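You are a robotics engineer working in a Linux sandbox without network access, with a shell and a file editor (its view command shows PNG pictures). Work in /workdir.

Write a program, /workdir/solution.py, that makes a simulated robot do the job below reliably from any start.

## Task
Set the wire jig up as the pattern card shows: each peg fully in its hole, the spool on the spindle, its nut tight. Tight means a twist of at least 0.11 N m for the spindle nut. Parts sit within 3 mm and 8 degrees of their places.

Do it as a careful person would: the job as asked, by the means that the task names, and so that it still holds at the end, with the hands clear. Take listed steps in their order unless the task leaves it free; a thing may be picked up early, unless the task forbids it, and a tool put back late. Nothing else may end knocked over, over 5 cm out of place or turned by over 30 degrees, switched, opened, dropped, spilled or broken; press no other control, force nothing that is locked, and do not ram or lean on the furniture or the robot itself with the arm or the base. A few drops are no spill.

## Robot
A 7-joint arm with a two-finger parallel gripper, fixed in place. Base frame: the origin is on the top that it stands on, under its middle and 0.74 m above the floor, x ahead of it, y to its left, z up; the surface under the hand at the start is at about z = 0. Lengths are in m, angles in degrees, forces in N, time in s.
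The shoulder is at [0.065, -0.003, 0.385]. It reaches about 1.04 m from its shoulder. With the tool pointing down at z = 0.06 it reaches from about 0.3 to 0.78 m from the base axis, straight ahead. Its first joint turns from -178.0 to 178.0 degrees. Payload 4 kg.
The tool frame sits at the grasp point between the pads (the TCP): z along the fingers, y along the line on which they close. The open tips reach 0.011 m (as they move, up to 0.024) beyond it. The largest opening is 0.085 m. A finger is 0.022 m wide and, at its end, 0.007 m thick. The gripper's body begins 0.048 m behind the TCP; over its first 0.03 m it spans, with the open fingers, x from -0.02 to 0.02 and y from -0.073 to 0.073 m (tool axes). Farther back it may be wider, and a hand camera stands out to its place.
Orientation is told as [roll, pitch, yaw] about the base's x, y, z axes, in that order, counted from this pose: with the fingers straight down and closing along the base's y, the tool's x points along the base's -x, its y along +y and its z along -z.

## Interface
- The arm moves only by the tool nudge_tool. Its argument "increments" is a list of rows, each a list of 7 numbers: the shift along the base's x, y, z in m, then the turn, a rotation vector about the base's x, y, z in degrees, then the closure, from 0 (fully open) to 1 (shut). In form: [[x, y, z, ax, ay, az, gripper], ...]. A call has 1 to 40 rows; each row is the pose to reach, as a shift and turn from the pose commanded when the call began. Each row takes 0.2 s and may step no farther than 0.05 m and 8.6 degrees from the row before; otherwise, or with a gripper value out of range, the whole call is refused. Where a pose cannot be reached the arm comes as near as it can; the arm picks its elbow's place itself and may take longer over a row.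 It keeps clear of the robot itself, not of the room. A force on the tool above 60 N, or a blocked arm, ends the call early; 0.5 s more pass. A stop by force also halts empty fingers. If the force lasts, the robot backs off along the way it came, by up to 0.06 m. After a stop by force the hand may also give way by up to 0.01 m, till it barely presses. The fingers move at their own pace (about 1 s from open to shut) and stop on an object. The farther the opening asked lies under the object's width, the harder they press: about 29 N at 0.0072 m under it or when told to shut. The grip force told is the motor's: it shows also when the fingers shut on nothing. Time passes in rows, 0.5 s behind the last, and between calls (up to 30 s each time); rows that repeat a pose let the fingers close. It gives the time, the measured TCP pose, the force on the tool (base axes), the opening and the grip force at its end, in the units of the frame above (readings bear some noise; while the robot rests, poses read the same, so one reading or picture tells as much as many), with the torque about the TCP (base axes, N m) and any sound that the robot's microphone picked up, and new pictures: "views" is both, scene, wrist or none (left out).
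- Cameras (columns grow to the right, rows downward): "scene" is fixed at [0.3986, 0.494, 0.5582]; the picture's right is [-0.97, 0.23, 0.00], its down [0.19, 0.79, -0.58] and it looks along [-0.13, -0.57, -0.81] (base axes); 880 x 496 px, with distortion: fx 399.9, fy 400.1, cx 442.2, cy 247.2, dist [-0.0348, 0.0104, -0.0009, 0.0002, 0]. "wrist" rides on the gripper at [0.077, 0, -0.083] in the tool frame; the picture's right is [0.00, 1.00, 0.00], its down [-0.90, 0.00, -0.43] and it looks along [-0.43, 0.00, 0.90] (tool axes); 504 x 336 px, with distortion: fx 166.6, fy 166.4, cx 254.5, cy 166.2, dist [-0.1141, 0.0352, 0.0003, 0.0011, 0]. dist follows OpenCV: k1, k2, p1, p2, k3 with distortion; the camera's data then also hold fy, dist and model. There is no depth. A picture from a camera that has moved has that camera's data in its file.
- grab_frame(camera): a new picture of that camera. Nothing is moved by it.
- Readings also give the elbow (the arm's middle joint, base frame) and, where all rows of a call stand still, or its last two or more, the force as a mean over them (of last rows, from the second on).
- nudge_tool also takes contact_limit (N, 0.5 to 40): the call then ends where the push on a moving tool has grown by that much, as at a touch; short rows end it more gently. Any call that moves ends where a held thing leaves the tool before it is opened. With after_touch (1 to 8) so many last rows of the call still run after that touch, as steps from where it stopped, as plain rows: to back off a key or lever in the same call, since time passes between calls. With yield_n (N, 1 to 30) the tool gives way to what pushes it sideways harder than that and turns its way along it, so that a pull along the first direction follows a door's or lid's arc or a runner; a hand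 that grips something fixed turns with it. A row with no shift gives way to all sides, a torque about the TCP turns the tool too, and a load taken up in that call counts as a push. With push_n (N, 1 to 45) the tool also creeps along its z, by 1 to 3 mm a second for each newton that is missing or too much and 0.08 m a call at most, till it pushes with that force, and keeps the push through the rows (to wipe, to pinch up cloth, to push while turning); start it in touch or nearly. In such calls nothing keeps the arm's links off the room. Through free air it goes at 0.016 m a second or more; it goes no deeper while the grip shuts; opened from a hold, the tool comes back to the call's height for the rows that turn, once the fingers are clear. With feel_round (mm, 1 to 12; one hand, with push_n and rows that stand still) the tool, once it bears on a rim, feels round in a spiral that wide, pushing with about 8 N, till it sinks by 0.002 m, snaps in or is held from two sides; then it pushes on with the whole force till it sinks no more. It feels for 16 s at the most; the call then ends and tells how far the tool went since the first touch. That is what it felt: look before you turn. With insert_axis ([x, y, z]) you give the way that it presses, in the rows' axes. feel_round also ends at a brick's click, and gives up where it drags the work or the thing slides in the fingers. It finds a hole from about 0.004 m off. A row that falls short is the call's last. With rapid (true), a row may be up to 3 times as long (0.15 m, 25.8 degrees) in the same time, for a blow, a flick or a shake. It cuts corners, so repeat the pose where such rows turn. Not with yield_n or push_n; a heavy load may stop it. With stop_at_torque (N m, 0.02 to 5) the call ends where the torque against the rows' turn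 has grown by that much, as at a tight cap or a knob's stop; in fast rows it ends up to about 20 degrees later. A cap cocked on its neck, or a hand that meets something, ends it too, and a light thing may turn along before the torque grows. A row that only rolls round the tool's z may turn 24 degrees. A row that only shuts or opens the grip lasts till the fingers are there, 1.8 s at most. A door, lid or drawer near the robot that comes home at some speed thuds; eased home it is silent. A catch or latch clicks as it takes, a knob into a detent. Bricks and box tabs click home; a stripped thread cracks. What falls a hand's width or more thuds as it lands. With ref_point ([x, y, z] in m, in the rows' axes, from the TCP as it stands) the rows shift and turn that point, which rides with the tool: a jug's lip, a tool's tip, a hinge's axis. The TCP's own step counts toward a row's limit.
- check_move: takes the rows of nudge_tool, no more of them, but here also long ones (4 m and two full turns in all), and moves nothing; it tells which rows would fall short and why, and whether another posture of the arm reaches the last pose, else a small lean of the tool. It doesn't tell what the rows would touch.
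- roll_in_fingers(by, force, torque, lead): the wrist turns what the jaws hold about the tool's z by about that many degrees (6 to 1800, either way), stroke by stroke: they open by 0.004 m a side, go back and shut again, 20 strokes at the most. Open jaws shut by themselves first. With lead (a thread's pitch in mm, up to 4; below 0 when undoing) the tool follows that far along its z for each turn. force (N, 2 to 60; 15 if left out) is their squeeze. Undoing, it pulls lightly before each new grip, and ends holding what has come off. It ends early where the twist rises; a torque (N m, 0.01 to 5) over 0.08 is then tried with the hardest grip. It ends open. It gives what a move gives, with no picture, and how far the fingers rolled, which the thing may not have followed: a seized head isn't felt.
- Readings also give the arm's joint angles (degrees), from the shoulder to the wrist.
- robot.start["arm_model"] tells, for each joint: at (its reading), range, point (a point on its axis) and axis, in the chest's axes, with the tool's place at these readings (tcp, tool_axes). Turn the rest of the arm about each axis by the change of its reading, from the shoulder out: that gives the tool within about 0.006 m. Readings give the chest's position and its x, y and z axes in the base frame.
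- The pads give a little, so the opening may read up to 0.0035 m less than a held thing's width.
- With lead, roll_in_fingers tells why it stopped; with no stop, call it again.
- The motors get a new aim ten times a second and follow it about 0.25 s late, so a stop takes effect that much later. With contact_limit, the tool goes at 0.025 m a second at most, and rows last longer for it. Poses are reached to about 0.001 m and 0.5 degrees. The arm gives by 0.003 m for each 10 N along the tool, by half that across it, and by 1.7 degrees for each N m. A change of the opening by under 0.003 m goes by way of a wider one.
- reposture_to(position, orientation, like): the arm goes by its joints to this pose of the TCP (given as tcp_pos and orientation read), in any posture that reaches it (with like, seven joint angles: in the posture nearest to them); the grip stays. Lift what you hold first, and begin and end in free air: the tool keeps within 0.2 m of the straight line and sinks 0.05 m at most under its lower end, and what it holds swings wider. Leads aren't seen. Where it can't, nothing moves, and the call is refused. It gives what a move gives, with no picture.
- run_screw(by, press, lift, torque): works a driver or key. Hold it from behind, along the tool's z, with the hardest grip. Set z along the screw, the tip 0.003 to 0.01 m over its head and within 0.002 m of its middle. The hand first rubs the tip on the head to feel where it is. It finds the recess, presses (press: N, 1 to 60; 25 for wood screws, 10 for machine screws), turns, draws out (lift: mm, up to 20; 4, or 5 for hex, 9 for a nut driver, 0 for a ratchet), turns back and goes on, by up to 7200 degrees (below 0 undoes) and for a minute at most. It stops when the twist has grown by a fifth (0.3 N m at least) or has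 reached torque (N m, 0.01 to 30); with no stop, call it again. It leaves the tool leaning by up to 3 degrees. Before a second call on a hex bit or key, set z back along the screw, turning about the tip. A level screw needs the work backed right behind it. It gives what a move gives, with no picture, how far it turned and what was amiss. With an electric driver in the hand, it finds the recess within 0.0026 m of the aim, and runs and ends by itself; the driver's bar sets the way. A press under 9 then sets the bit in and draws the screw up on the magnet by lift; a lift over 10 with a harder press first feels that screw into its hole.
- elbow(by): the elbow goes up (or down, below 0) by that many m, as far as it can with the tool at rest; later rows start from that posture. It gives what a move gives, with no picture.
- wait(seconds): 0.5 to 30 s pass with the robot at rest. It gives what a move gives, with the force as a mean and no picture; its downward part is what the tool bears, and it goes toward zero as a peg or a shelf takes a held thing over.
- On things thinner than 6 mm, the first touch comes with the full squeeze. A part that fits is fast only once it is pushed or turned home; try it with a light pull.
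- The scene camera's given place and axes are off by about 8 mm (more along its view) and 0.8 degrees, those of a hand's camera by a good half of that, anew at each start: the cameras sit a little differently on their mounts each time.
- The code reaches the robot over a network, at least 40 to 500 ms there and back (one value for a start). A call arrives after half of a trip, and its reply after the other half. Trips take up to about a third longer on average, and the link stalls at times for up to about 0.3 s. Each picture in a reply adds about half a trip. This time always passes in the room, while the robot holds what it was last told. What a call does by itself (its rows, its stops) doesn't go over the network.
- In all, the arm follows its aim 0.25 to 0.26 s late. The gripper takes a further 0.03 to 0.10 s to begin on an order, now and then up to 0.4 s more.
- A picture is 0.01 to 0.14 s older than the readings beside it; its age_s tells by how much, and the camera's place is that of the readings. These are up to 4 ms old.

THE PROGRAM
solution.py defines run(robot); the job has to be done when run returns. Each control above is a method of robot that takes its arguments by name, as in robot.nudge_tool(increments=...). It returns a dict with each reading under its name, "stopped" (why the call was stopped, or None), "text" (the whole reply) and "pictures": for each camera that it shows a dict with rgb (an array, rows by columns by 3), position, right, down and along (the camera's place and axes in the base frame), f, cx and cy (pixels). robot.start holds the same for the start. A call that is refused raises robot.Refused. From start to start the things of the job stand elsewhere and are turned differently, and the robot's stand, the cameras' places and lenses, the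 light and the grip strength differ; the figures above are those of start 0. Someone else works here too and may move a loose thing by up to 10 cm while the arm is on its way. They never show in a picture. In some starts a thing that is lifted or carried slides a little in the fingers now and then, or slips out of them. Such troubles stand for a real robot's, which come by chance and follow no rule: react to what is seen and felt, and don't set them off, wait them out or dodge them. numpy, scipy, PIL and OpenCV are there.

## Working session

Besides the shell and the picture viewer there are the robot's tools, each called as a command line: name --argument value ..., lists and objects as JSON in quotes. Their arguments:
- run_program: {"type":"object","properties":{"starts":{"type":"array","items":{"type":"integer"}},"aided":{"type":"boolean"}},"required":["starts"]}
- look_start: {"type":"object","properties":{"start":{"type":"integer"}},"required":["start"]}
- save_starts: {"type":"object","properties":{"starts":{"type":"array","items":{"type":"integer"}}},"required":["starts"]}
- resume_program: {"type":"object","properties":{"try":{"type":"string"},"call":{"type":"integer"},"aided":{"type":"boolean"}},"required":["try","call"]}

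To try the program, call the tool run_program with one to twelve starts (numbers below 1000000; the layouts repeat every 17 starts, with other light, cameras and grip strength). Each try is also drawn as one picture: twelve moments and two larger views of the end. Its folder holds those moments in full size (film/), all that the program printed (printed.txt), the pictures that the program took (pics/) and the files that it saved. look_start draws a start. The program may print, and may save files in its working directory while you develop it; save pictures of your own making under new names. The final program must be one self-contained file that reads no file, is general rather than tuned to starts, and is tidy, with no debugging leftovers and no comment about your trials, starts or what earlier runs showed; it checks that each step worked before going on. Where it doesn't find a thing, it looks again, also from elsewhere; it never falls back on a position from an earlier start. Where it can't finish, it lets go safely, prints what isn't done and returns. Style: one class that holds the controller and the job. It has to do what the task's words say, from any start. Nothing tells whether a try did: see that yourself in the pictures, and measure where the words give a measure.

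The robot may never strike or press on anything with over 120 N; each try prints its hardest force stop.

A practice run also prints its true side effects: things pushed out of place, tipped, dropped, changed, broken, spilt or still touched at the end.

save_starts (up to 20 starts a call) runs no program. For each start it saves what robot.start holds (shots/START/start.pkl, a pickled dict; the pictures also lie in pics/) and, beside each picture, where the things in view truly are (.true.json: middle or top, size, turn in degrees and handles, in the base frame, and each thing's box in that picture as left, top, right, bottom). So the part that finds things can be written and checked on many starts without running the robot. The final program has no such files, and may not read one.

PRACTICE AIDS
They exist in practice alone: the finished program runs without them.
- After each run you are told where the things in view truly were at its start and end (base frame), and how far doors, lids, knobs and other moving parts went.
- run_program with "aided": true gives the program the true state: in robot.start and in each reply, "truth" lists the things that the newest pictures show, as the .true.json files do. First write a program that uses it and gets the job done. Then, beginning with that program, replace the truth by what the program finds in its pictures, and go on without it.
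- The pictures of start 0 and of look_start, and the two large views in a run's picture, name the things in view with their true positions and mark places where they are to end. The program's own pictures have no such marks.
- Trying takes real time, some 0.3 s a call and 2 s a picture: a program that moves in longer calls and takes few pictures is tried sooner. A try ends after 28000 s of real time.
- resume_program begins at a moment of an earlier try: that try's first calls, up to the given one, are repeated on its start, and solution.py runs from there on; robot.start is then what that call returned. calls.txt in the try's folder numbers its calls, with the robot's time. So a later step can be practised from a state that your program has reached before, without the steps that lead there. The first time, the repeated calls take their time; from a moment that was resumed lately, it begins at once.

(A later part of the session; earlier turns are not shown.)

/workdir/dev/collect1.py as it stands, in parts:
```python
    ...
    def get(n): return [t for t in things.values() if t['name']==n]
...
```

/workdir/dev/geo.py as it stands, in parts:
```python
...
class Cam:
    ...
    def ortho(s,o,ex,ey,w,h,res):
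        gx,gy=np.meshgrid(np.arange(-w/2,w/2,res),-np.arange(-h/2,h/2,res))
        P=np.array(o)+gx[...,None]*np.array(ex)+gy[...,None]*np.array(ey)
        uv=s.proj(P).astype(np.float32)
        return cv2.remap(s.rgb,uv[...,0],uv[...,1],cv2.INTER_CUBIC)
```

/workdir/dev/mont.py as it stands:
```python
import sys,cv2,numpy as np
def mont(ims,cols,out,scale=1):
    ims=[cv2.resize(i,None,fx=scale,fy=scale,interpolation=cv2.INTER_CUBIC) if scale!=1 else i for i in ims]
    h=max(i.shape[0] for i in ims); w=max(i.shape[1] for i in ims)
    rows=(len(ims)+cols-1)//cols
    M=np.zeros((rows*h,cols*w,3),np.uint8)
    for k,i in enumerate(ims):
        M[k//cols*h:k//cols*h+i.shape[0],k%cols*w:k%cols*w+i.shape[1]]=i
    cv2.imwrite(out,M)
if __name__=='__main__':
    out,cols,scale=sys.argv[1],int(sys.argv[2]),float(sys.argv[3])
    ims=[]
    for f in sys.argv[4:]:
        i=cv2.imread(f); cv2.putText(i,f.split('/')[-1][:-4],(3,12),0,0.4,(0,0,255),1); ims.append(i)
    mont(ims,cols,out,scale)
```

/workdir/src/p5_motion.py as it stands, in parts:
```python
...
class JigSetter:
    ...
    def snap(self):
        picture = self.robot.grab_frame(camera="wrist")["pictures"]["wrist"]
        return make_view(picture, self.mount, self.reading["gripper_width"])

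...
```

```bash
cd /workdir && cut -c1-260 runs/007_start20/printed.txt | sed 's/np.float64//g'; cat runs/007_start20/calls.txt | head -120 | cut -c1-200
```

```text
scene 4.4 5 [0.4826, 0.3165, 0.3802] [ 0. -0. 90.] [35.9, 31.4, -1.4, 68.6, 0.7, 80.1, 89.7] [37. 31.  0. 69. -0. 80. 90.]
scene 4.4 7 [0.4826, 0.3165, 0.3802] [ 0. -0. 90.] [35.9, 31.4, -1.4, 68.6, 0.7, 80.1, 89.7] [37. 31.  0. 69. -0. 80. 90.]
high 8.0 10 [0.4894, 0.0363, 0.3342] [ 0. -0. 85.] [12.2, 20.3, 10.5, 95.5, -4.1, 64.4, 89.4] [ 5. 21.  0. 95. -0. 65. 85.]
high 12.0 14 [0.4629, 0.0636, 0.3335] [ 0. -0. -9.] [30.4, 18.6, 28.7, 100.1, -9.8, 63.8, 1.4] [ 9. 18.  0. 99. -0. 63. -9.]
card 14.5 17 [0.495, -0.007, 0.2162] [-14.  -6. -20.] [34.3, 32.0, 35.9, 111.3, -6.9, 36.8, -18.8] [  9.  29.   0. 110.  23.  39. -48.]
survey 17.7 20 [0.7631, 0.0631, 0.1739] [-0.  0. -5.] [9.0, 69.8, 17.9, 29.3, -16.8, 82.1, -0.2] [ 5. 70.  0. 28.  0. 82. -5.]
survey 20.3 23 [0.6036, 0.0635, 0.175] [-0. -0. -7.] [16.9, 46.1, 18.0, 83.4, -16.0, 52.8, 5.8] [ 7. 46.  0. 83.  0. 52. -7.]
survey 23.2 27 [0.4427, 0.0638, 0.1758] [-0. -0. -9.] [21.7, 31.0, 17.0, 116.4, -15.0, 34.6, 5.5] [  9.  31.   0. 116.   0.  34.  -9.]
survey 25.3 29 [0.3299, 0.0756, 0.181] [  1.  15. -16.] [29.5, 29.5, 19.7, 122.0, -12.5, 45.6, -1.1] [ 15.  29.   0. 121.  -1.  45. -15.]
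survey 27.6 32 [0.2048, 0.1109, 0.1723] [  4.  30. -37.] [47.1, 33.6, 17.3, 127.8, -11.8, 50.5, -19.9] [ 34.  33.   0. 127.  -3.  49. -32.]
cal 31.1 35 [0.3815, 0.223, 0.1101] [  0.  -0. -31.] [43.1, 39.8, 12.1, 117.8, -19.3, 24.2, -12.2] [ 35.  40.   0. 117.  -0.  23. -31.]
cal 33.9 39 [0.3776, 0.2106, 0.1051] [ 20. -22. -57.] [-19.3, 55.5, -44.0, 135.9, -26.6, -15.3, -2.3] [ 12.  44.   0. 137.  62. -30. -97.]
cal 37.2 43 [0.339, 0.2595, 0.0667] [-38. -25. -66.] [54.7, 66.6, -30.8, 127.4, -81.1, -74.3, -16.0] [ 78.  60.   0. 128.  96.  45. 160.]
cal 40.8 47 [0.3649, 0.252, 0.0878] [-30.   4. -36.] [32.6, 61.8, -42.9, 105.7, -111.5, -71.4, 67.7] [ 60.  51.   0. 107.  39.  45. -89.]
('spool', ((0.275), (0.189), (0.011)), 0) 44.6 52 [0.1985, 0.2662, 0.0368] [  0.  -0. -75.] [28.8, 63.5, -47.6, 133.2, -82.3, -41.8, 12.2] [ 63.  49.   0. 134.   0.  -3. -75.]
('spool', ((0.275), (0.189), (0.011)), 0) 47.8 56 [0.2363, 0.215, 0.0846] [ 30.  -5. -90.] [-18.9, 68.1, -56.0, 134.0, -107.9, -24.4, 49.6] [ 19.  48.   0. 135. -73.  29.  15.]
('spool', ((0.275), (0.189), (0.011)), 0) 50.7 60 [0.2609, 0.2925, 0.0543] [ 26.  15. -95.] [3.2, 78.0, -60.7, 103.0, -132.2, -56.2, 58.6] [ 38.  56.   0. 105. -28.  46. -54.]
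('nut', ((0.215), (0.068), (0.019)), 0) 54.2 64 [0.2146, 0.1243, 0.0859] [  29.    8. -110.] [-29.3, 65.0, -51.7, 136.3, -123.7, -29.9, 41.2] [  7.  48.   0. 138. -50.  26. -28.]
('nut', ((0.215), (0.068), (0.019)), 0) 57.4 69 [0.2325, 0.1805, 0.0698] [  14.    6. -103.] [1.9, 54.9, -41.0, 135.5, -109.9, -21.9, 21.2] [ 31.  45.   0. 137. -56.  14. -32.]
STOPPED stopped in row 6: the arm was blocked (upper arm on something outside); the commanded pose is now the measured one
('nut', ((0.215), (0.068), (0.019)), 0) 78.7 86 [0.2285, 0.0967, 0.1005] [  45.   -5. -115.] [-41.8, 59.7, -25.3, 136.8, -23.4, 22.1, -38.4] [-22.  55.   0. 138. -56.  37.  -3.]
('brass peg', ((0.514), (-0.029), (0.028)), 0) 82.8 91 [0.4979, 0.0315, 0.1209] [  44.  -11. -122.] [-42.0, 57.2, -25.5, 107.3, -38.2, 37.6, -58.7] [-25.  53.   0. 108. -60.  52. -42.]
('brass peg', ((0.514), (-0.029), (0.028)), 0) 86.0 94 [0.6001, 0.0116, 0.0861] [  30.   -3. -113.] [-21.3, 59.4, -10.8, 83.9, -27.7, 47.1, -75.5] [-15.  59.   0.  84. -39.  51. -68.]
('brass peg', ((0.514), (-0.029), (0.028)), 0) 90.1 99 [0.5135, 0.0792, 0.0553] [  0.   0. -68.] [10.0, 51.0, 0.6, 103.8, -1.4, 25.2, -66.2] [ 10.  51.   0. 104.  -0.  25. -68.]
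('medium former', ((0.564), (0.014), (0.028)), 0) 92.9 103 [0.5515, 0.0414, 0.0605] [  0.   0. -71.] [6.1, 52.4, 2.3, 97.1, -3.8, 30.5, -67.6] [  5.  52.   0.  97.  -0.  31. -71.]
('medium former', ((0.564), (0.014), (0.028)), 0) 95.4 106 [0.4772, 0.0797, 0.0546] [  0.  -0. -80.] [12.9, 49.1, 3.2, 111.2, -7.2, 19.8, -73.4] [ 11.  49.   0. 111.  -0.  20. -80.]
('medium former', ((0.564), (0.014), (0.028)), 0) 99.1 110 [0.5253, 0.1065, 0.0799] [  6.  29. -38.] [5.5, 67.9, -10.5, 62.0, 4.8, 80.3, -39.4] [ 10.  67.   0.  62.  -4.  80. -34.]
('brass peg', ((0.614), (0.153), (0.028)), 0) 101.6 114 [0.5716, 0.2454, 0.0792] [ 11.  28. -48.] [18.9, 81.8, -10.7, 27.1, 1.5, 99.9, -46.1] [ 21.  81.   0.  27.  -8. 100. -43.]
('brass peg', ((0.614), (0.153), (0.028)), 0) 104.4 118 [0.5314, 0.152, 0.1053] [ 12.  27. -51.] [7.2, 66.8, -12.0, 59.3, 0.9, 82.7, -47.9] [ 12.  66.   0.  59.  -9.  83. -42.]
('brass peg', ((0.614), (0.153), (0.028)), 0) 106.9 121 [0.5804, 0.1931, 0.0983] [ 14.  26. -56.] [11.1, 75.8, -11.3, 38.1, -1.0, 94.0, -51.5] [ 14.  75.   0.  38. -11.  95. -48.]
('brass peg', ((0.653), (0.157), (0.028)), 0) 109.5 124 [0.5722, 0.1661, 0.105] [ 16.  26. -59.] [7.2, 71.7, -11.1, 46.8, -2.6, 88.9, -53.3] [ 11.  71.   0.  47. -12.  89. -49.]
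('brass peg', ((0.653), (0.157), (0.028)), 0) 112.8 128 [0.6268, 0.2602, 0.0563] [  3.  15. -64.] [22.1, 78.2, -5.1, 33.8, 2.5, 83.0, -63.6] [ 24.  78.   0.  35.  -2.  82. -62.]
('brass peg', ((0.653), (0.157), (0.028)), 0) 117.2 133 [0.5943, 0.2513, 0.0458] [  -3.  -15. -118.] [31.8, 56.8, 8.2, 92.9, -12.1, 16.2, -110.1] [  27.   57.    0.   93.   11.   16. -130.]
('large former', ((0.663), (0.198), (0.016)), 0) 120.2 137 [0.6601, 0.2269, 0.0503] [  -3.  -15. -121.] [28.5, 60.5, 11.0, 81.0, -12.7, 25.0, -113.5] [  23.   60.    0.   81.    9.   25. -130.]
('large former', ((0.663), (0.198), (0.016)), 0) 123.3 141 [0.7211, 0.2899, 0.0425] [   0.   -0. -114.] [24.8, 83.3, 7.6, 21.6, -7.8, 75.3, -111.6] [  24.   83.    0.   21.   -0.   75. -114.]
('large former', ((0.663), (0.198), (0.016)), 0) 126.0 144 [0.6533, 0.3061, 0.0431] [  -0.   -0. -144.] [31.3, 71.5, 11.3, 50.8, -12.6, 58.4, -138.1] [  27.   72.    0.   50.    0.   58. -144.]
('brass peg', ((0.828), (0.131), (0.016)), 0) 130.2 149 [0.8365, 0.1548, 0.052] [  -0.  -15. -137.] [14.1, 80.6, 13.6, 28.6, -15.1, 56.8, -132.0] [  11.   80.    0.   29.    1.   56. -137.]
('brass peg', ((0.828), (0.131), (0.016)), 0) 132.7 152 [0.8296, 0.2396, 0.0461] [  -2.  -15. -144.] [20.1, 86.8, 16.4, 14.7, -14.2, 64.5, -143.7] [  18.   86.    0.   17.    3.   63. -146.]
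('brass peg', ((0.828), (0.131), (0.016)), 0) 137.2 157 [0.8327, 0.2034, 0.0423] [ -1. -15. -59.] [16.4, 83.4, 6.9, 23.6, -5.9, 58.2, -58.4] [ 15.  84.   0.  23.   2.  58. -60.]
('brass peg', ((0.792), (-0.045), (0.016)), 0) 141.0 162 [0.7771, -0.0202, 0.0486] [ -0.  -0. -56.] [-0.3, 81.2, 7.2, 25.6, -7.3, 73.4, -54.1] [ -2.  81.   0.  26.   0.  73. -56.]
('brass peg', ((0.792), (-0.045), (0.016)), 0) 144.3 166 [0.6868, 0.0023, 0.0616] [ -0.  -0. -60.] [2.4, 64.4, 4.9, 64.0, -5.5, 51.6, -56.4] [  0.  65.   0.  64.   0.  51. -60.]
('brass peg', ((0.792), (-0.045), (0.016)), 0) 147.2 170 [0.7445, 0.0618, 0.0593] [ -0.   0. -36.] [5.0, 73.7, -0.4, 41.5, 0.5, 64.9, -35.9] [  5.  73.   0.  42.   0.  65. -36.]
('large former', ((0.679), (-0.054), (0.016)), 180) 150.3 174 [0.5795, -0.0554, 0.0698] [ -0.  15. -26.] [-6.4, 61.9, -0.7, 71.1, 0.9, 61.8, -26.5] [ -6.  62.   0.  71.   0.  62. -26.]
('large former', ((0.679), (-0.054), (0.016)), 180) 153.1 178 [0.6448, 0.0529, 0.0718] [  2.  15. -36.] [3.5, 69.9, -1.0, 50.4, -1.3, 74.5, -34.6] [  4.  70.   0.  50.  -2.  75. -34.]
('large former', ((0.679), (-0.054), (0.016)), 180) 155.6 182 [0.6599, -0.0451, 0.0548] [ 11.  10. -28.] [-11.4, 70.8, -5.3, 52.3, -5.0, 68.5, -20.5] [ -9.  70.   0.  53. -10.  69. -18.]
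('medium former', ((0.784), (-0.079), (0.016)), 0) 158.2 185 [0.7295, -0.0469, 0.0757] [ 11.  10. -30.] [-9.3, 83.9, -4.2, 16.5, -6.1, 90.7, -24.7] [ -9.  83.   0.  18. -10.  90. -24.]
('medium former', ((0.784), (-0.079), (0.016)), 0) 161.3 188 [0.7087, -0.0127, 0.0652] [ 1. 15. -5.] [-1.8, 85.5, -1.5, 14.3, 0.5, 95.2, -4.6] [-2. 85.  0. 15. -1. 95. -5.]
('medium former', ((0.784), (-0.079), (0.016)), 0) 169.0 196 [0.7519, 0.0154, 0.0669] [  18.  -24. -116.] [-12.8, 63.6, -8.6, 76.9, -38.3, 24.1, -70.6] [ -8.  63.   0.  77. -51.  28. -63.]
1 0.9 s nudge_tool
2 4.4 s reposture_to
3 4.8 s grab_frame
4 5.3 s grab_frame
5 8.0 s nudge_tool
6 8.3 s grab_frame
7 12.0 s nudge_tool
8 12.3 s grab_frame
9 14.5 s nudge_tool
10 14.8 s grab_frame
11 17.7 s nudge_tool
12 18.0 s grab_frame
13 20.3 s nudge_tool
14 20.6 s grab_frame
15 23.2 s nudge_tool
16 23.6 s grab_frame
17 25.3 s nudge_tool
18 25.6 s grab_frame
19 27.6 s nudge_tool
20 27.9 s grab_frame
21 31.1 s nudge_tool
22 31.4 s grab_frame
23 33.9 s nudge_tool
24 34.3 s grab_frame
25 37.2 s nudge_tool
26 37.6 s grab_frame
27 40.8 s nudge_tool
28 41.1 s grab_frame
29 44.6 s nudge_tool
30 44.9 s grab_frame
31 47.8 s nudge_tool
32 48.2 s grab_frame
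33 50.7 s nudge_tool
34 51.0 s grab_frame
35 54.2 s nudge_tool
36 54.6 s grab_frame
37 57.4 s nudge_tool
38 57.8 s grab_frame
39 62.5 s nudge_tool
40 64.7 s nudge_tool
41 76.0 s reposture_to
42 78.7 s nudge_tool
43 79.0 s grab_frame
44 82.8 s nudge_tool
45 83.2 s grab_frame
46 86.0 s nudge_tool
47 86.3 s grab_frame
48 90.1 s nudge_tool
49 90.4 s grab_frame
50 92.9 s nudge_tool
51 93.2 s grab_frame
52 95.4 s nudge_tool
53 95.8 s grab_frame
54 99.1 s nudge_tool
55 99.5 s grab_frame
56 101.6 s nudge_tool
57 102.0 s grab_frame
58 104.4 s nudge_tool
59 104.8 s grab_frame
60 106.9 s nudge_tool
61 107.2 s grab_frame
62 109.5 s nudge_tool
63 109.9 s grab_frame
64 112.8 s nudge_tool
65 113.1 s grab_frame
66 117.2 s nudge_tool
67 117.5 s grab_frame
68 120.2 s nudge_tool
69 120.5 s grab_frame
70 123.3 s nudge_tool
71 123.7 s grab_frame
72 126.0 s nudge_tool
73 126.4 s grab_frame
74 130.2 s nudge_tool
75 130.6 s grab_frame
76 132.7 s nudge_tool
77 133.0 s grab_frame
78 137.2 s nudge_tool
79 137.5 s grab_frame
80 141.0 s nudge_tool
81 141.3 s grab_frame
82 144.3 s nudge_tool
83 144.6 s grab_frame
84 147.2 s nudge_tool
85 147.5 s grab_frame
86 150.3 s nudge_tool
87 150.6 s grab_frame
88 153.1 s nudge_tool
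89 153.4 s grab_frame
90 155.6 s nudge_tool
91 156.0 s grab_frame
92 158.2 s nudge_tool
93 158.5 s grab_frame
94 161.3 s nudge_tool
95 161.6 s grab_frame
96 167.4 s nudge_tool
97 169.0 s nudge_tool
98 169.3 s grab_frame
```

View /workdir/runs/007_start20/film.png

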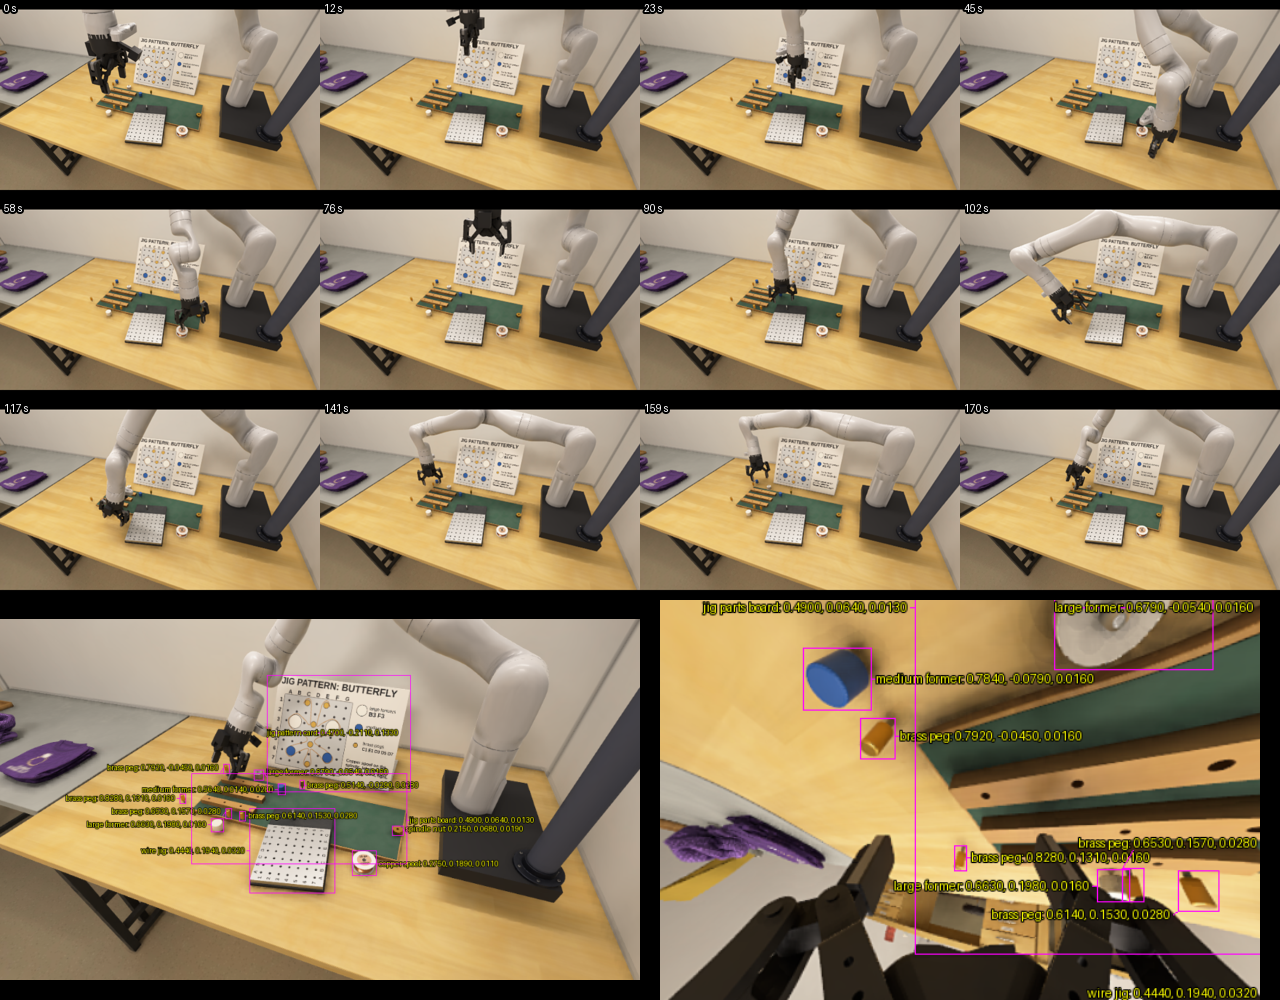

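```bash
cd /workdir && python dev/mont.py /tmp/m.png 4 0.55 $(for i in 0 1 2 3 4 5 6 7 8 9 10 11 12 13 14 15 16; do echo shots/$i/pics/000_scene.png; done); cat dev/geo.py; python - <<'E'
import json
for s in range(17):
    t=json.load(open(f'shots/{s}/pics/000_scene.true.json'))
    t=t if isinstance(t,list) else t.get('things',t)
    print(s,[(x['name'][:14],x['centre'][:2],x['yaw']) for x in t if x['name'] in('jig parts board','jig pattern card','wire jig')], [x['name'] for x in t if 'wall' in x['name']])
E
```

```text
import numpy as np, cv2, pickle
from scipy.spatial.transform import Rotation as Rot
from scipy.optimize import least_squares
class Cam:
    def __init__(s,pic,d=None):
        s.pic=pic; s.rgb=pic['rgb']
        R=np.array([pic['right'],pic['down'],pic['along']],float).T
        u,_,vt=np.linalg.svd(R); s.R0=u@vt; s.p0=np.array(pic['position'],float)
        s.dist=np.array(pic['dist'],float)
        s.set(np.zeros(6) if d is None else d)
    def set(s,d):
        pic=s.pic
        s.p=s.p0+s.R0@d[:3]; s.R=s.R0@Rot.from_rotvec(d[3:6]).as_matrix()
        e=np.r_[d[6:],np.zeros(5)]
        s.K=np.array([[pic['f']*(1+e[0]),0,pic['cx']+e[1]],[0,pic['fy']*(1+e[0]),pic['cy']+e[2]],[0,0,1]])
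        s.dist=np.array(pic['dist'],float); s.dist[0]+=e[3]; s.dist[1]+=e[4]
        return s
    def proj(s,P):
        q=(np.asarray(P,float)-s.p)@s.R
        x,y=q[...,0]/q[...,2],q[...,1]/q[...,2]
        k1,k2,p1,p2,k3=s.dist; r=x*x+y*y; k=1+r*(k1+r*(k2+r*k3))
        return np.stack([(x*k+2*p1*x*y+p2*(r+2*x*x))*s.K[0,0]+s.K[0,2],(y*k+p1*(r+2*y*y)+2*p2*x*y)*s.K[1,1]+s.K[1,2]],-1)
    def ray(s,uv):
        n=cv2.undistortPointsIter(np.asarray(uv,float).reshape(-1,1,2),s.K,s.dist,None,None,(3,30,1e-9)).reshape(-1,2)
        d=np.c_[n,np.ones(len(n))]@s.R.T
        return d/np.linalg.norm(d,axis=1)[:,None]
    def onz(s,uv,z):
        d=s.ray(uv); return s.p+d*((z-s.p[2])/d[:,2])[:,None]
    def ortho(s,o,ex,ey,w,h,res):
        gx,gy=np.meshgrid(np.arange(-w/2,w/2,res),-np.arange(-h/2,h/2,res))
        P=np.array(o)+gx[...,None]*np.array(ex)+gy[...,None]*np.array(ey)
        uv=s.proj(P).astype(np.float32)
        return cv2.remap(s.rgb,uv[...,0],uv[...,1],cv2.INTER_CUBIC)
0 [('wire jig', [0.454, 0.12], -135.0)] []
1 [('wire jig', [0.482, 0.113], 49.0), ('jig parts boar', [0.478, 0.144], -135.0)] []
2 [('wire jig', [0.402, 0.102], 53.0), ('jig parts boar', [0.443, 0.109], -135.0)] []
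3 [('wire jig', [0.444, 0.194], -79.0), ('jig parts boar', [0.49, 0.064], -180.0)] []
4 [('wire jig', [0.49, 0.156], -135.0)] []
5 [('wire jig', [0.49, 0.156], -135.0), ('jig parts boar', [0.513, 0.18], -135.0)] []
6 [('wire jig', [0.296, 0.252], 146.0), ('jig parts boar', [0.407, 0.144], -135.0), ('jig pattern ca', [0.593, -0.063], -125.0)] []
7 [('wire jig', [0.644, 0.236], 0.0), ('jig pattern ca', [0.609, 0.478], -9.0), ('jig parts boar', [0.61, 0.236], 0.0)] []
8 [('wire jig', [0.347, -0.017], -163.0), ('jig parts boar', [0.44, -0.136], -180.0)] []
9 [('wire jig', [0.398, 0.332], 78.0), ('jig pattern ca', [0.414, -0.058], 180.0)] []
10 [('wire jig', [0.384, 0.191], -135.0), ('jig parts boar', [0.407, 0.215], -135.0)] []
11 [('wire jig', [0.469, 0.206], -111.0), ('jig pattern ca', [0.491, -0.075], -179.0), ('jig parts boar', [0.49, 0.164], -180.0)] []
12 [('wire jig', [0.644, 0.236], 0.0)] []
13 [('wire jig', [0.419, 0.227], -135.0), ('jig parts boar', [0.443, 0.25], -135.0)] []
14 [('wire jig', [0.392, 0.313], 123.0), ('jig parts boar', [0.44, 0.214], 180.0), ('jig pattern ca', [0.393, -0.051], 178.0)] []
15 [('wire jig', [0.378, 0.173], 128.0), ('jig pattern ca', [0.65, -0.071], -134.0), ('jig parts boar', [0.478, 0.144], -135.0)] []
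16 [('wire jig', [0.644, 0.236], 0.0), ('jig parts boar', [0.61, 0.236], 0.0)] []
```

View /tmp/m.png

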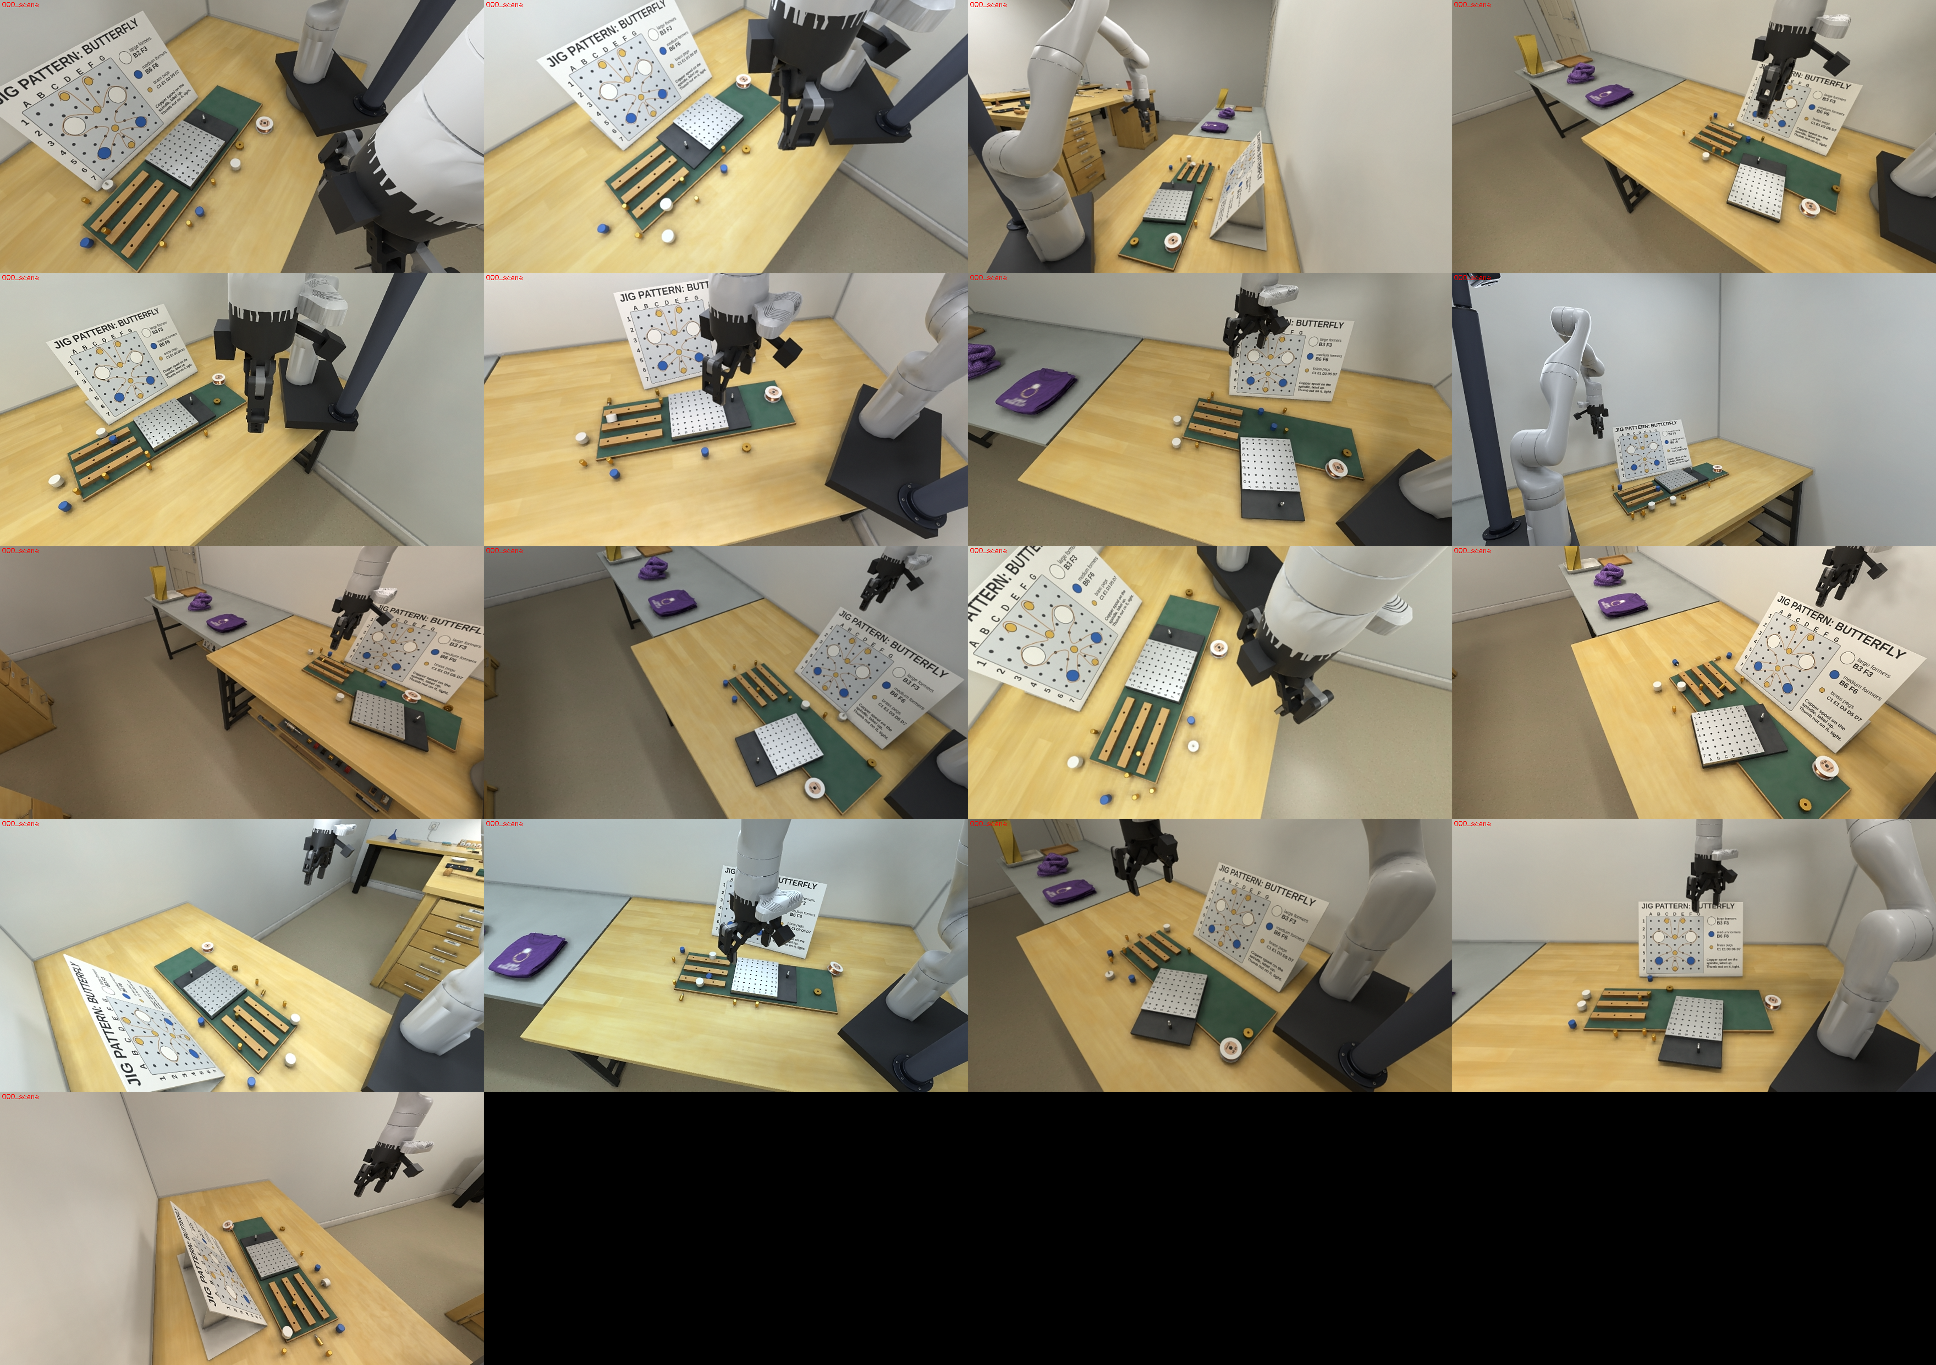

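```bash
cd /workdir && cat > /tmp/w.py <<'E'
import sys; sys.path.insert(0,'dev')
from geo import *; from mont import mont
import json
B={0:(.478,.144,-135),1:(.478,.144,-135),2:(.443,.109,-135),3:(.49,.064,180),4:(.513,.18,-135),5:(.513,.18,-135),6:(.407,.144,-135),7:(.61,.236,0),8:(.44,-.136,180),9:(.44,.214,180),10:(.407,.215,-135),11:(.49,.164,180),12:(.61,.236,0),13:(.443,.25,-135),14:(.44,.214,180),15:(.478,.144,-135),16:(.61,.236,0)}
ims=[]
for s in range(17):
    st=pickle.load(open(f'shots/{s}/start.pkl','rb')); c=Cam(st['pictures']['scene'])
    x,y,a=B[s]; a=np.radians(a); ex=np.array([np.cos(a),np.sin(a),0]); ey=np.array([-np.sin(a),np.cos(a),0])
    im=c.ortho([x,y,0],ex,ey,2.0,1.4,.005).copy()
    for g in np.arange(-1,1,.1):
        u=int(200+g/.005); v=int(140-g/.005)
        im[138:143,min(u,399)]=(255,0,0)
        if 0<=v<280: im[v,198:203]=(255,0,0); im[v,::8]=(255,0,0)
    r=np.array([.06-x,-y,0]); cv2.circle(im,(int(200+r@ex/.005),int(140-r@ey/.005)),5,(0,0,255),-1)
    cv2.putText(im,str(s),(5,20),0,.7,(255,0,0),2)
    ims.append(im)
mont(ims,4,'/tmp/m.png',1.2)
E
python /tmp/w.py
```

```text
(no output)
```

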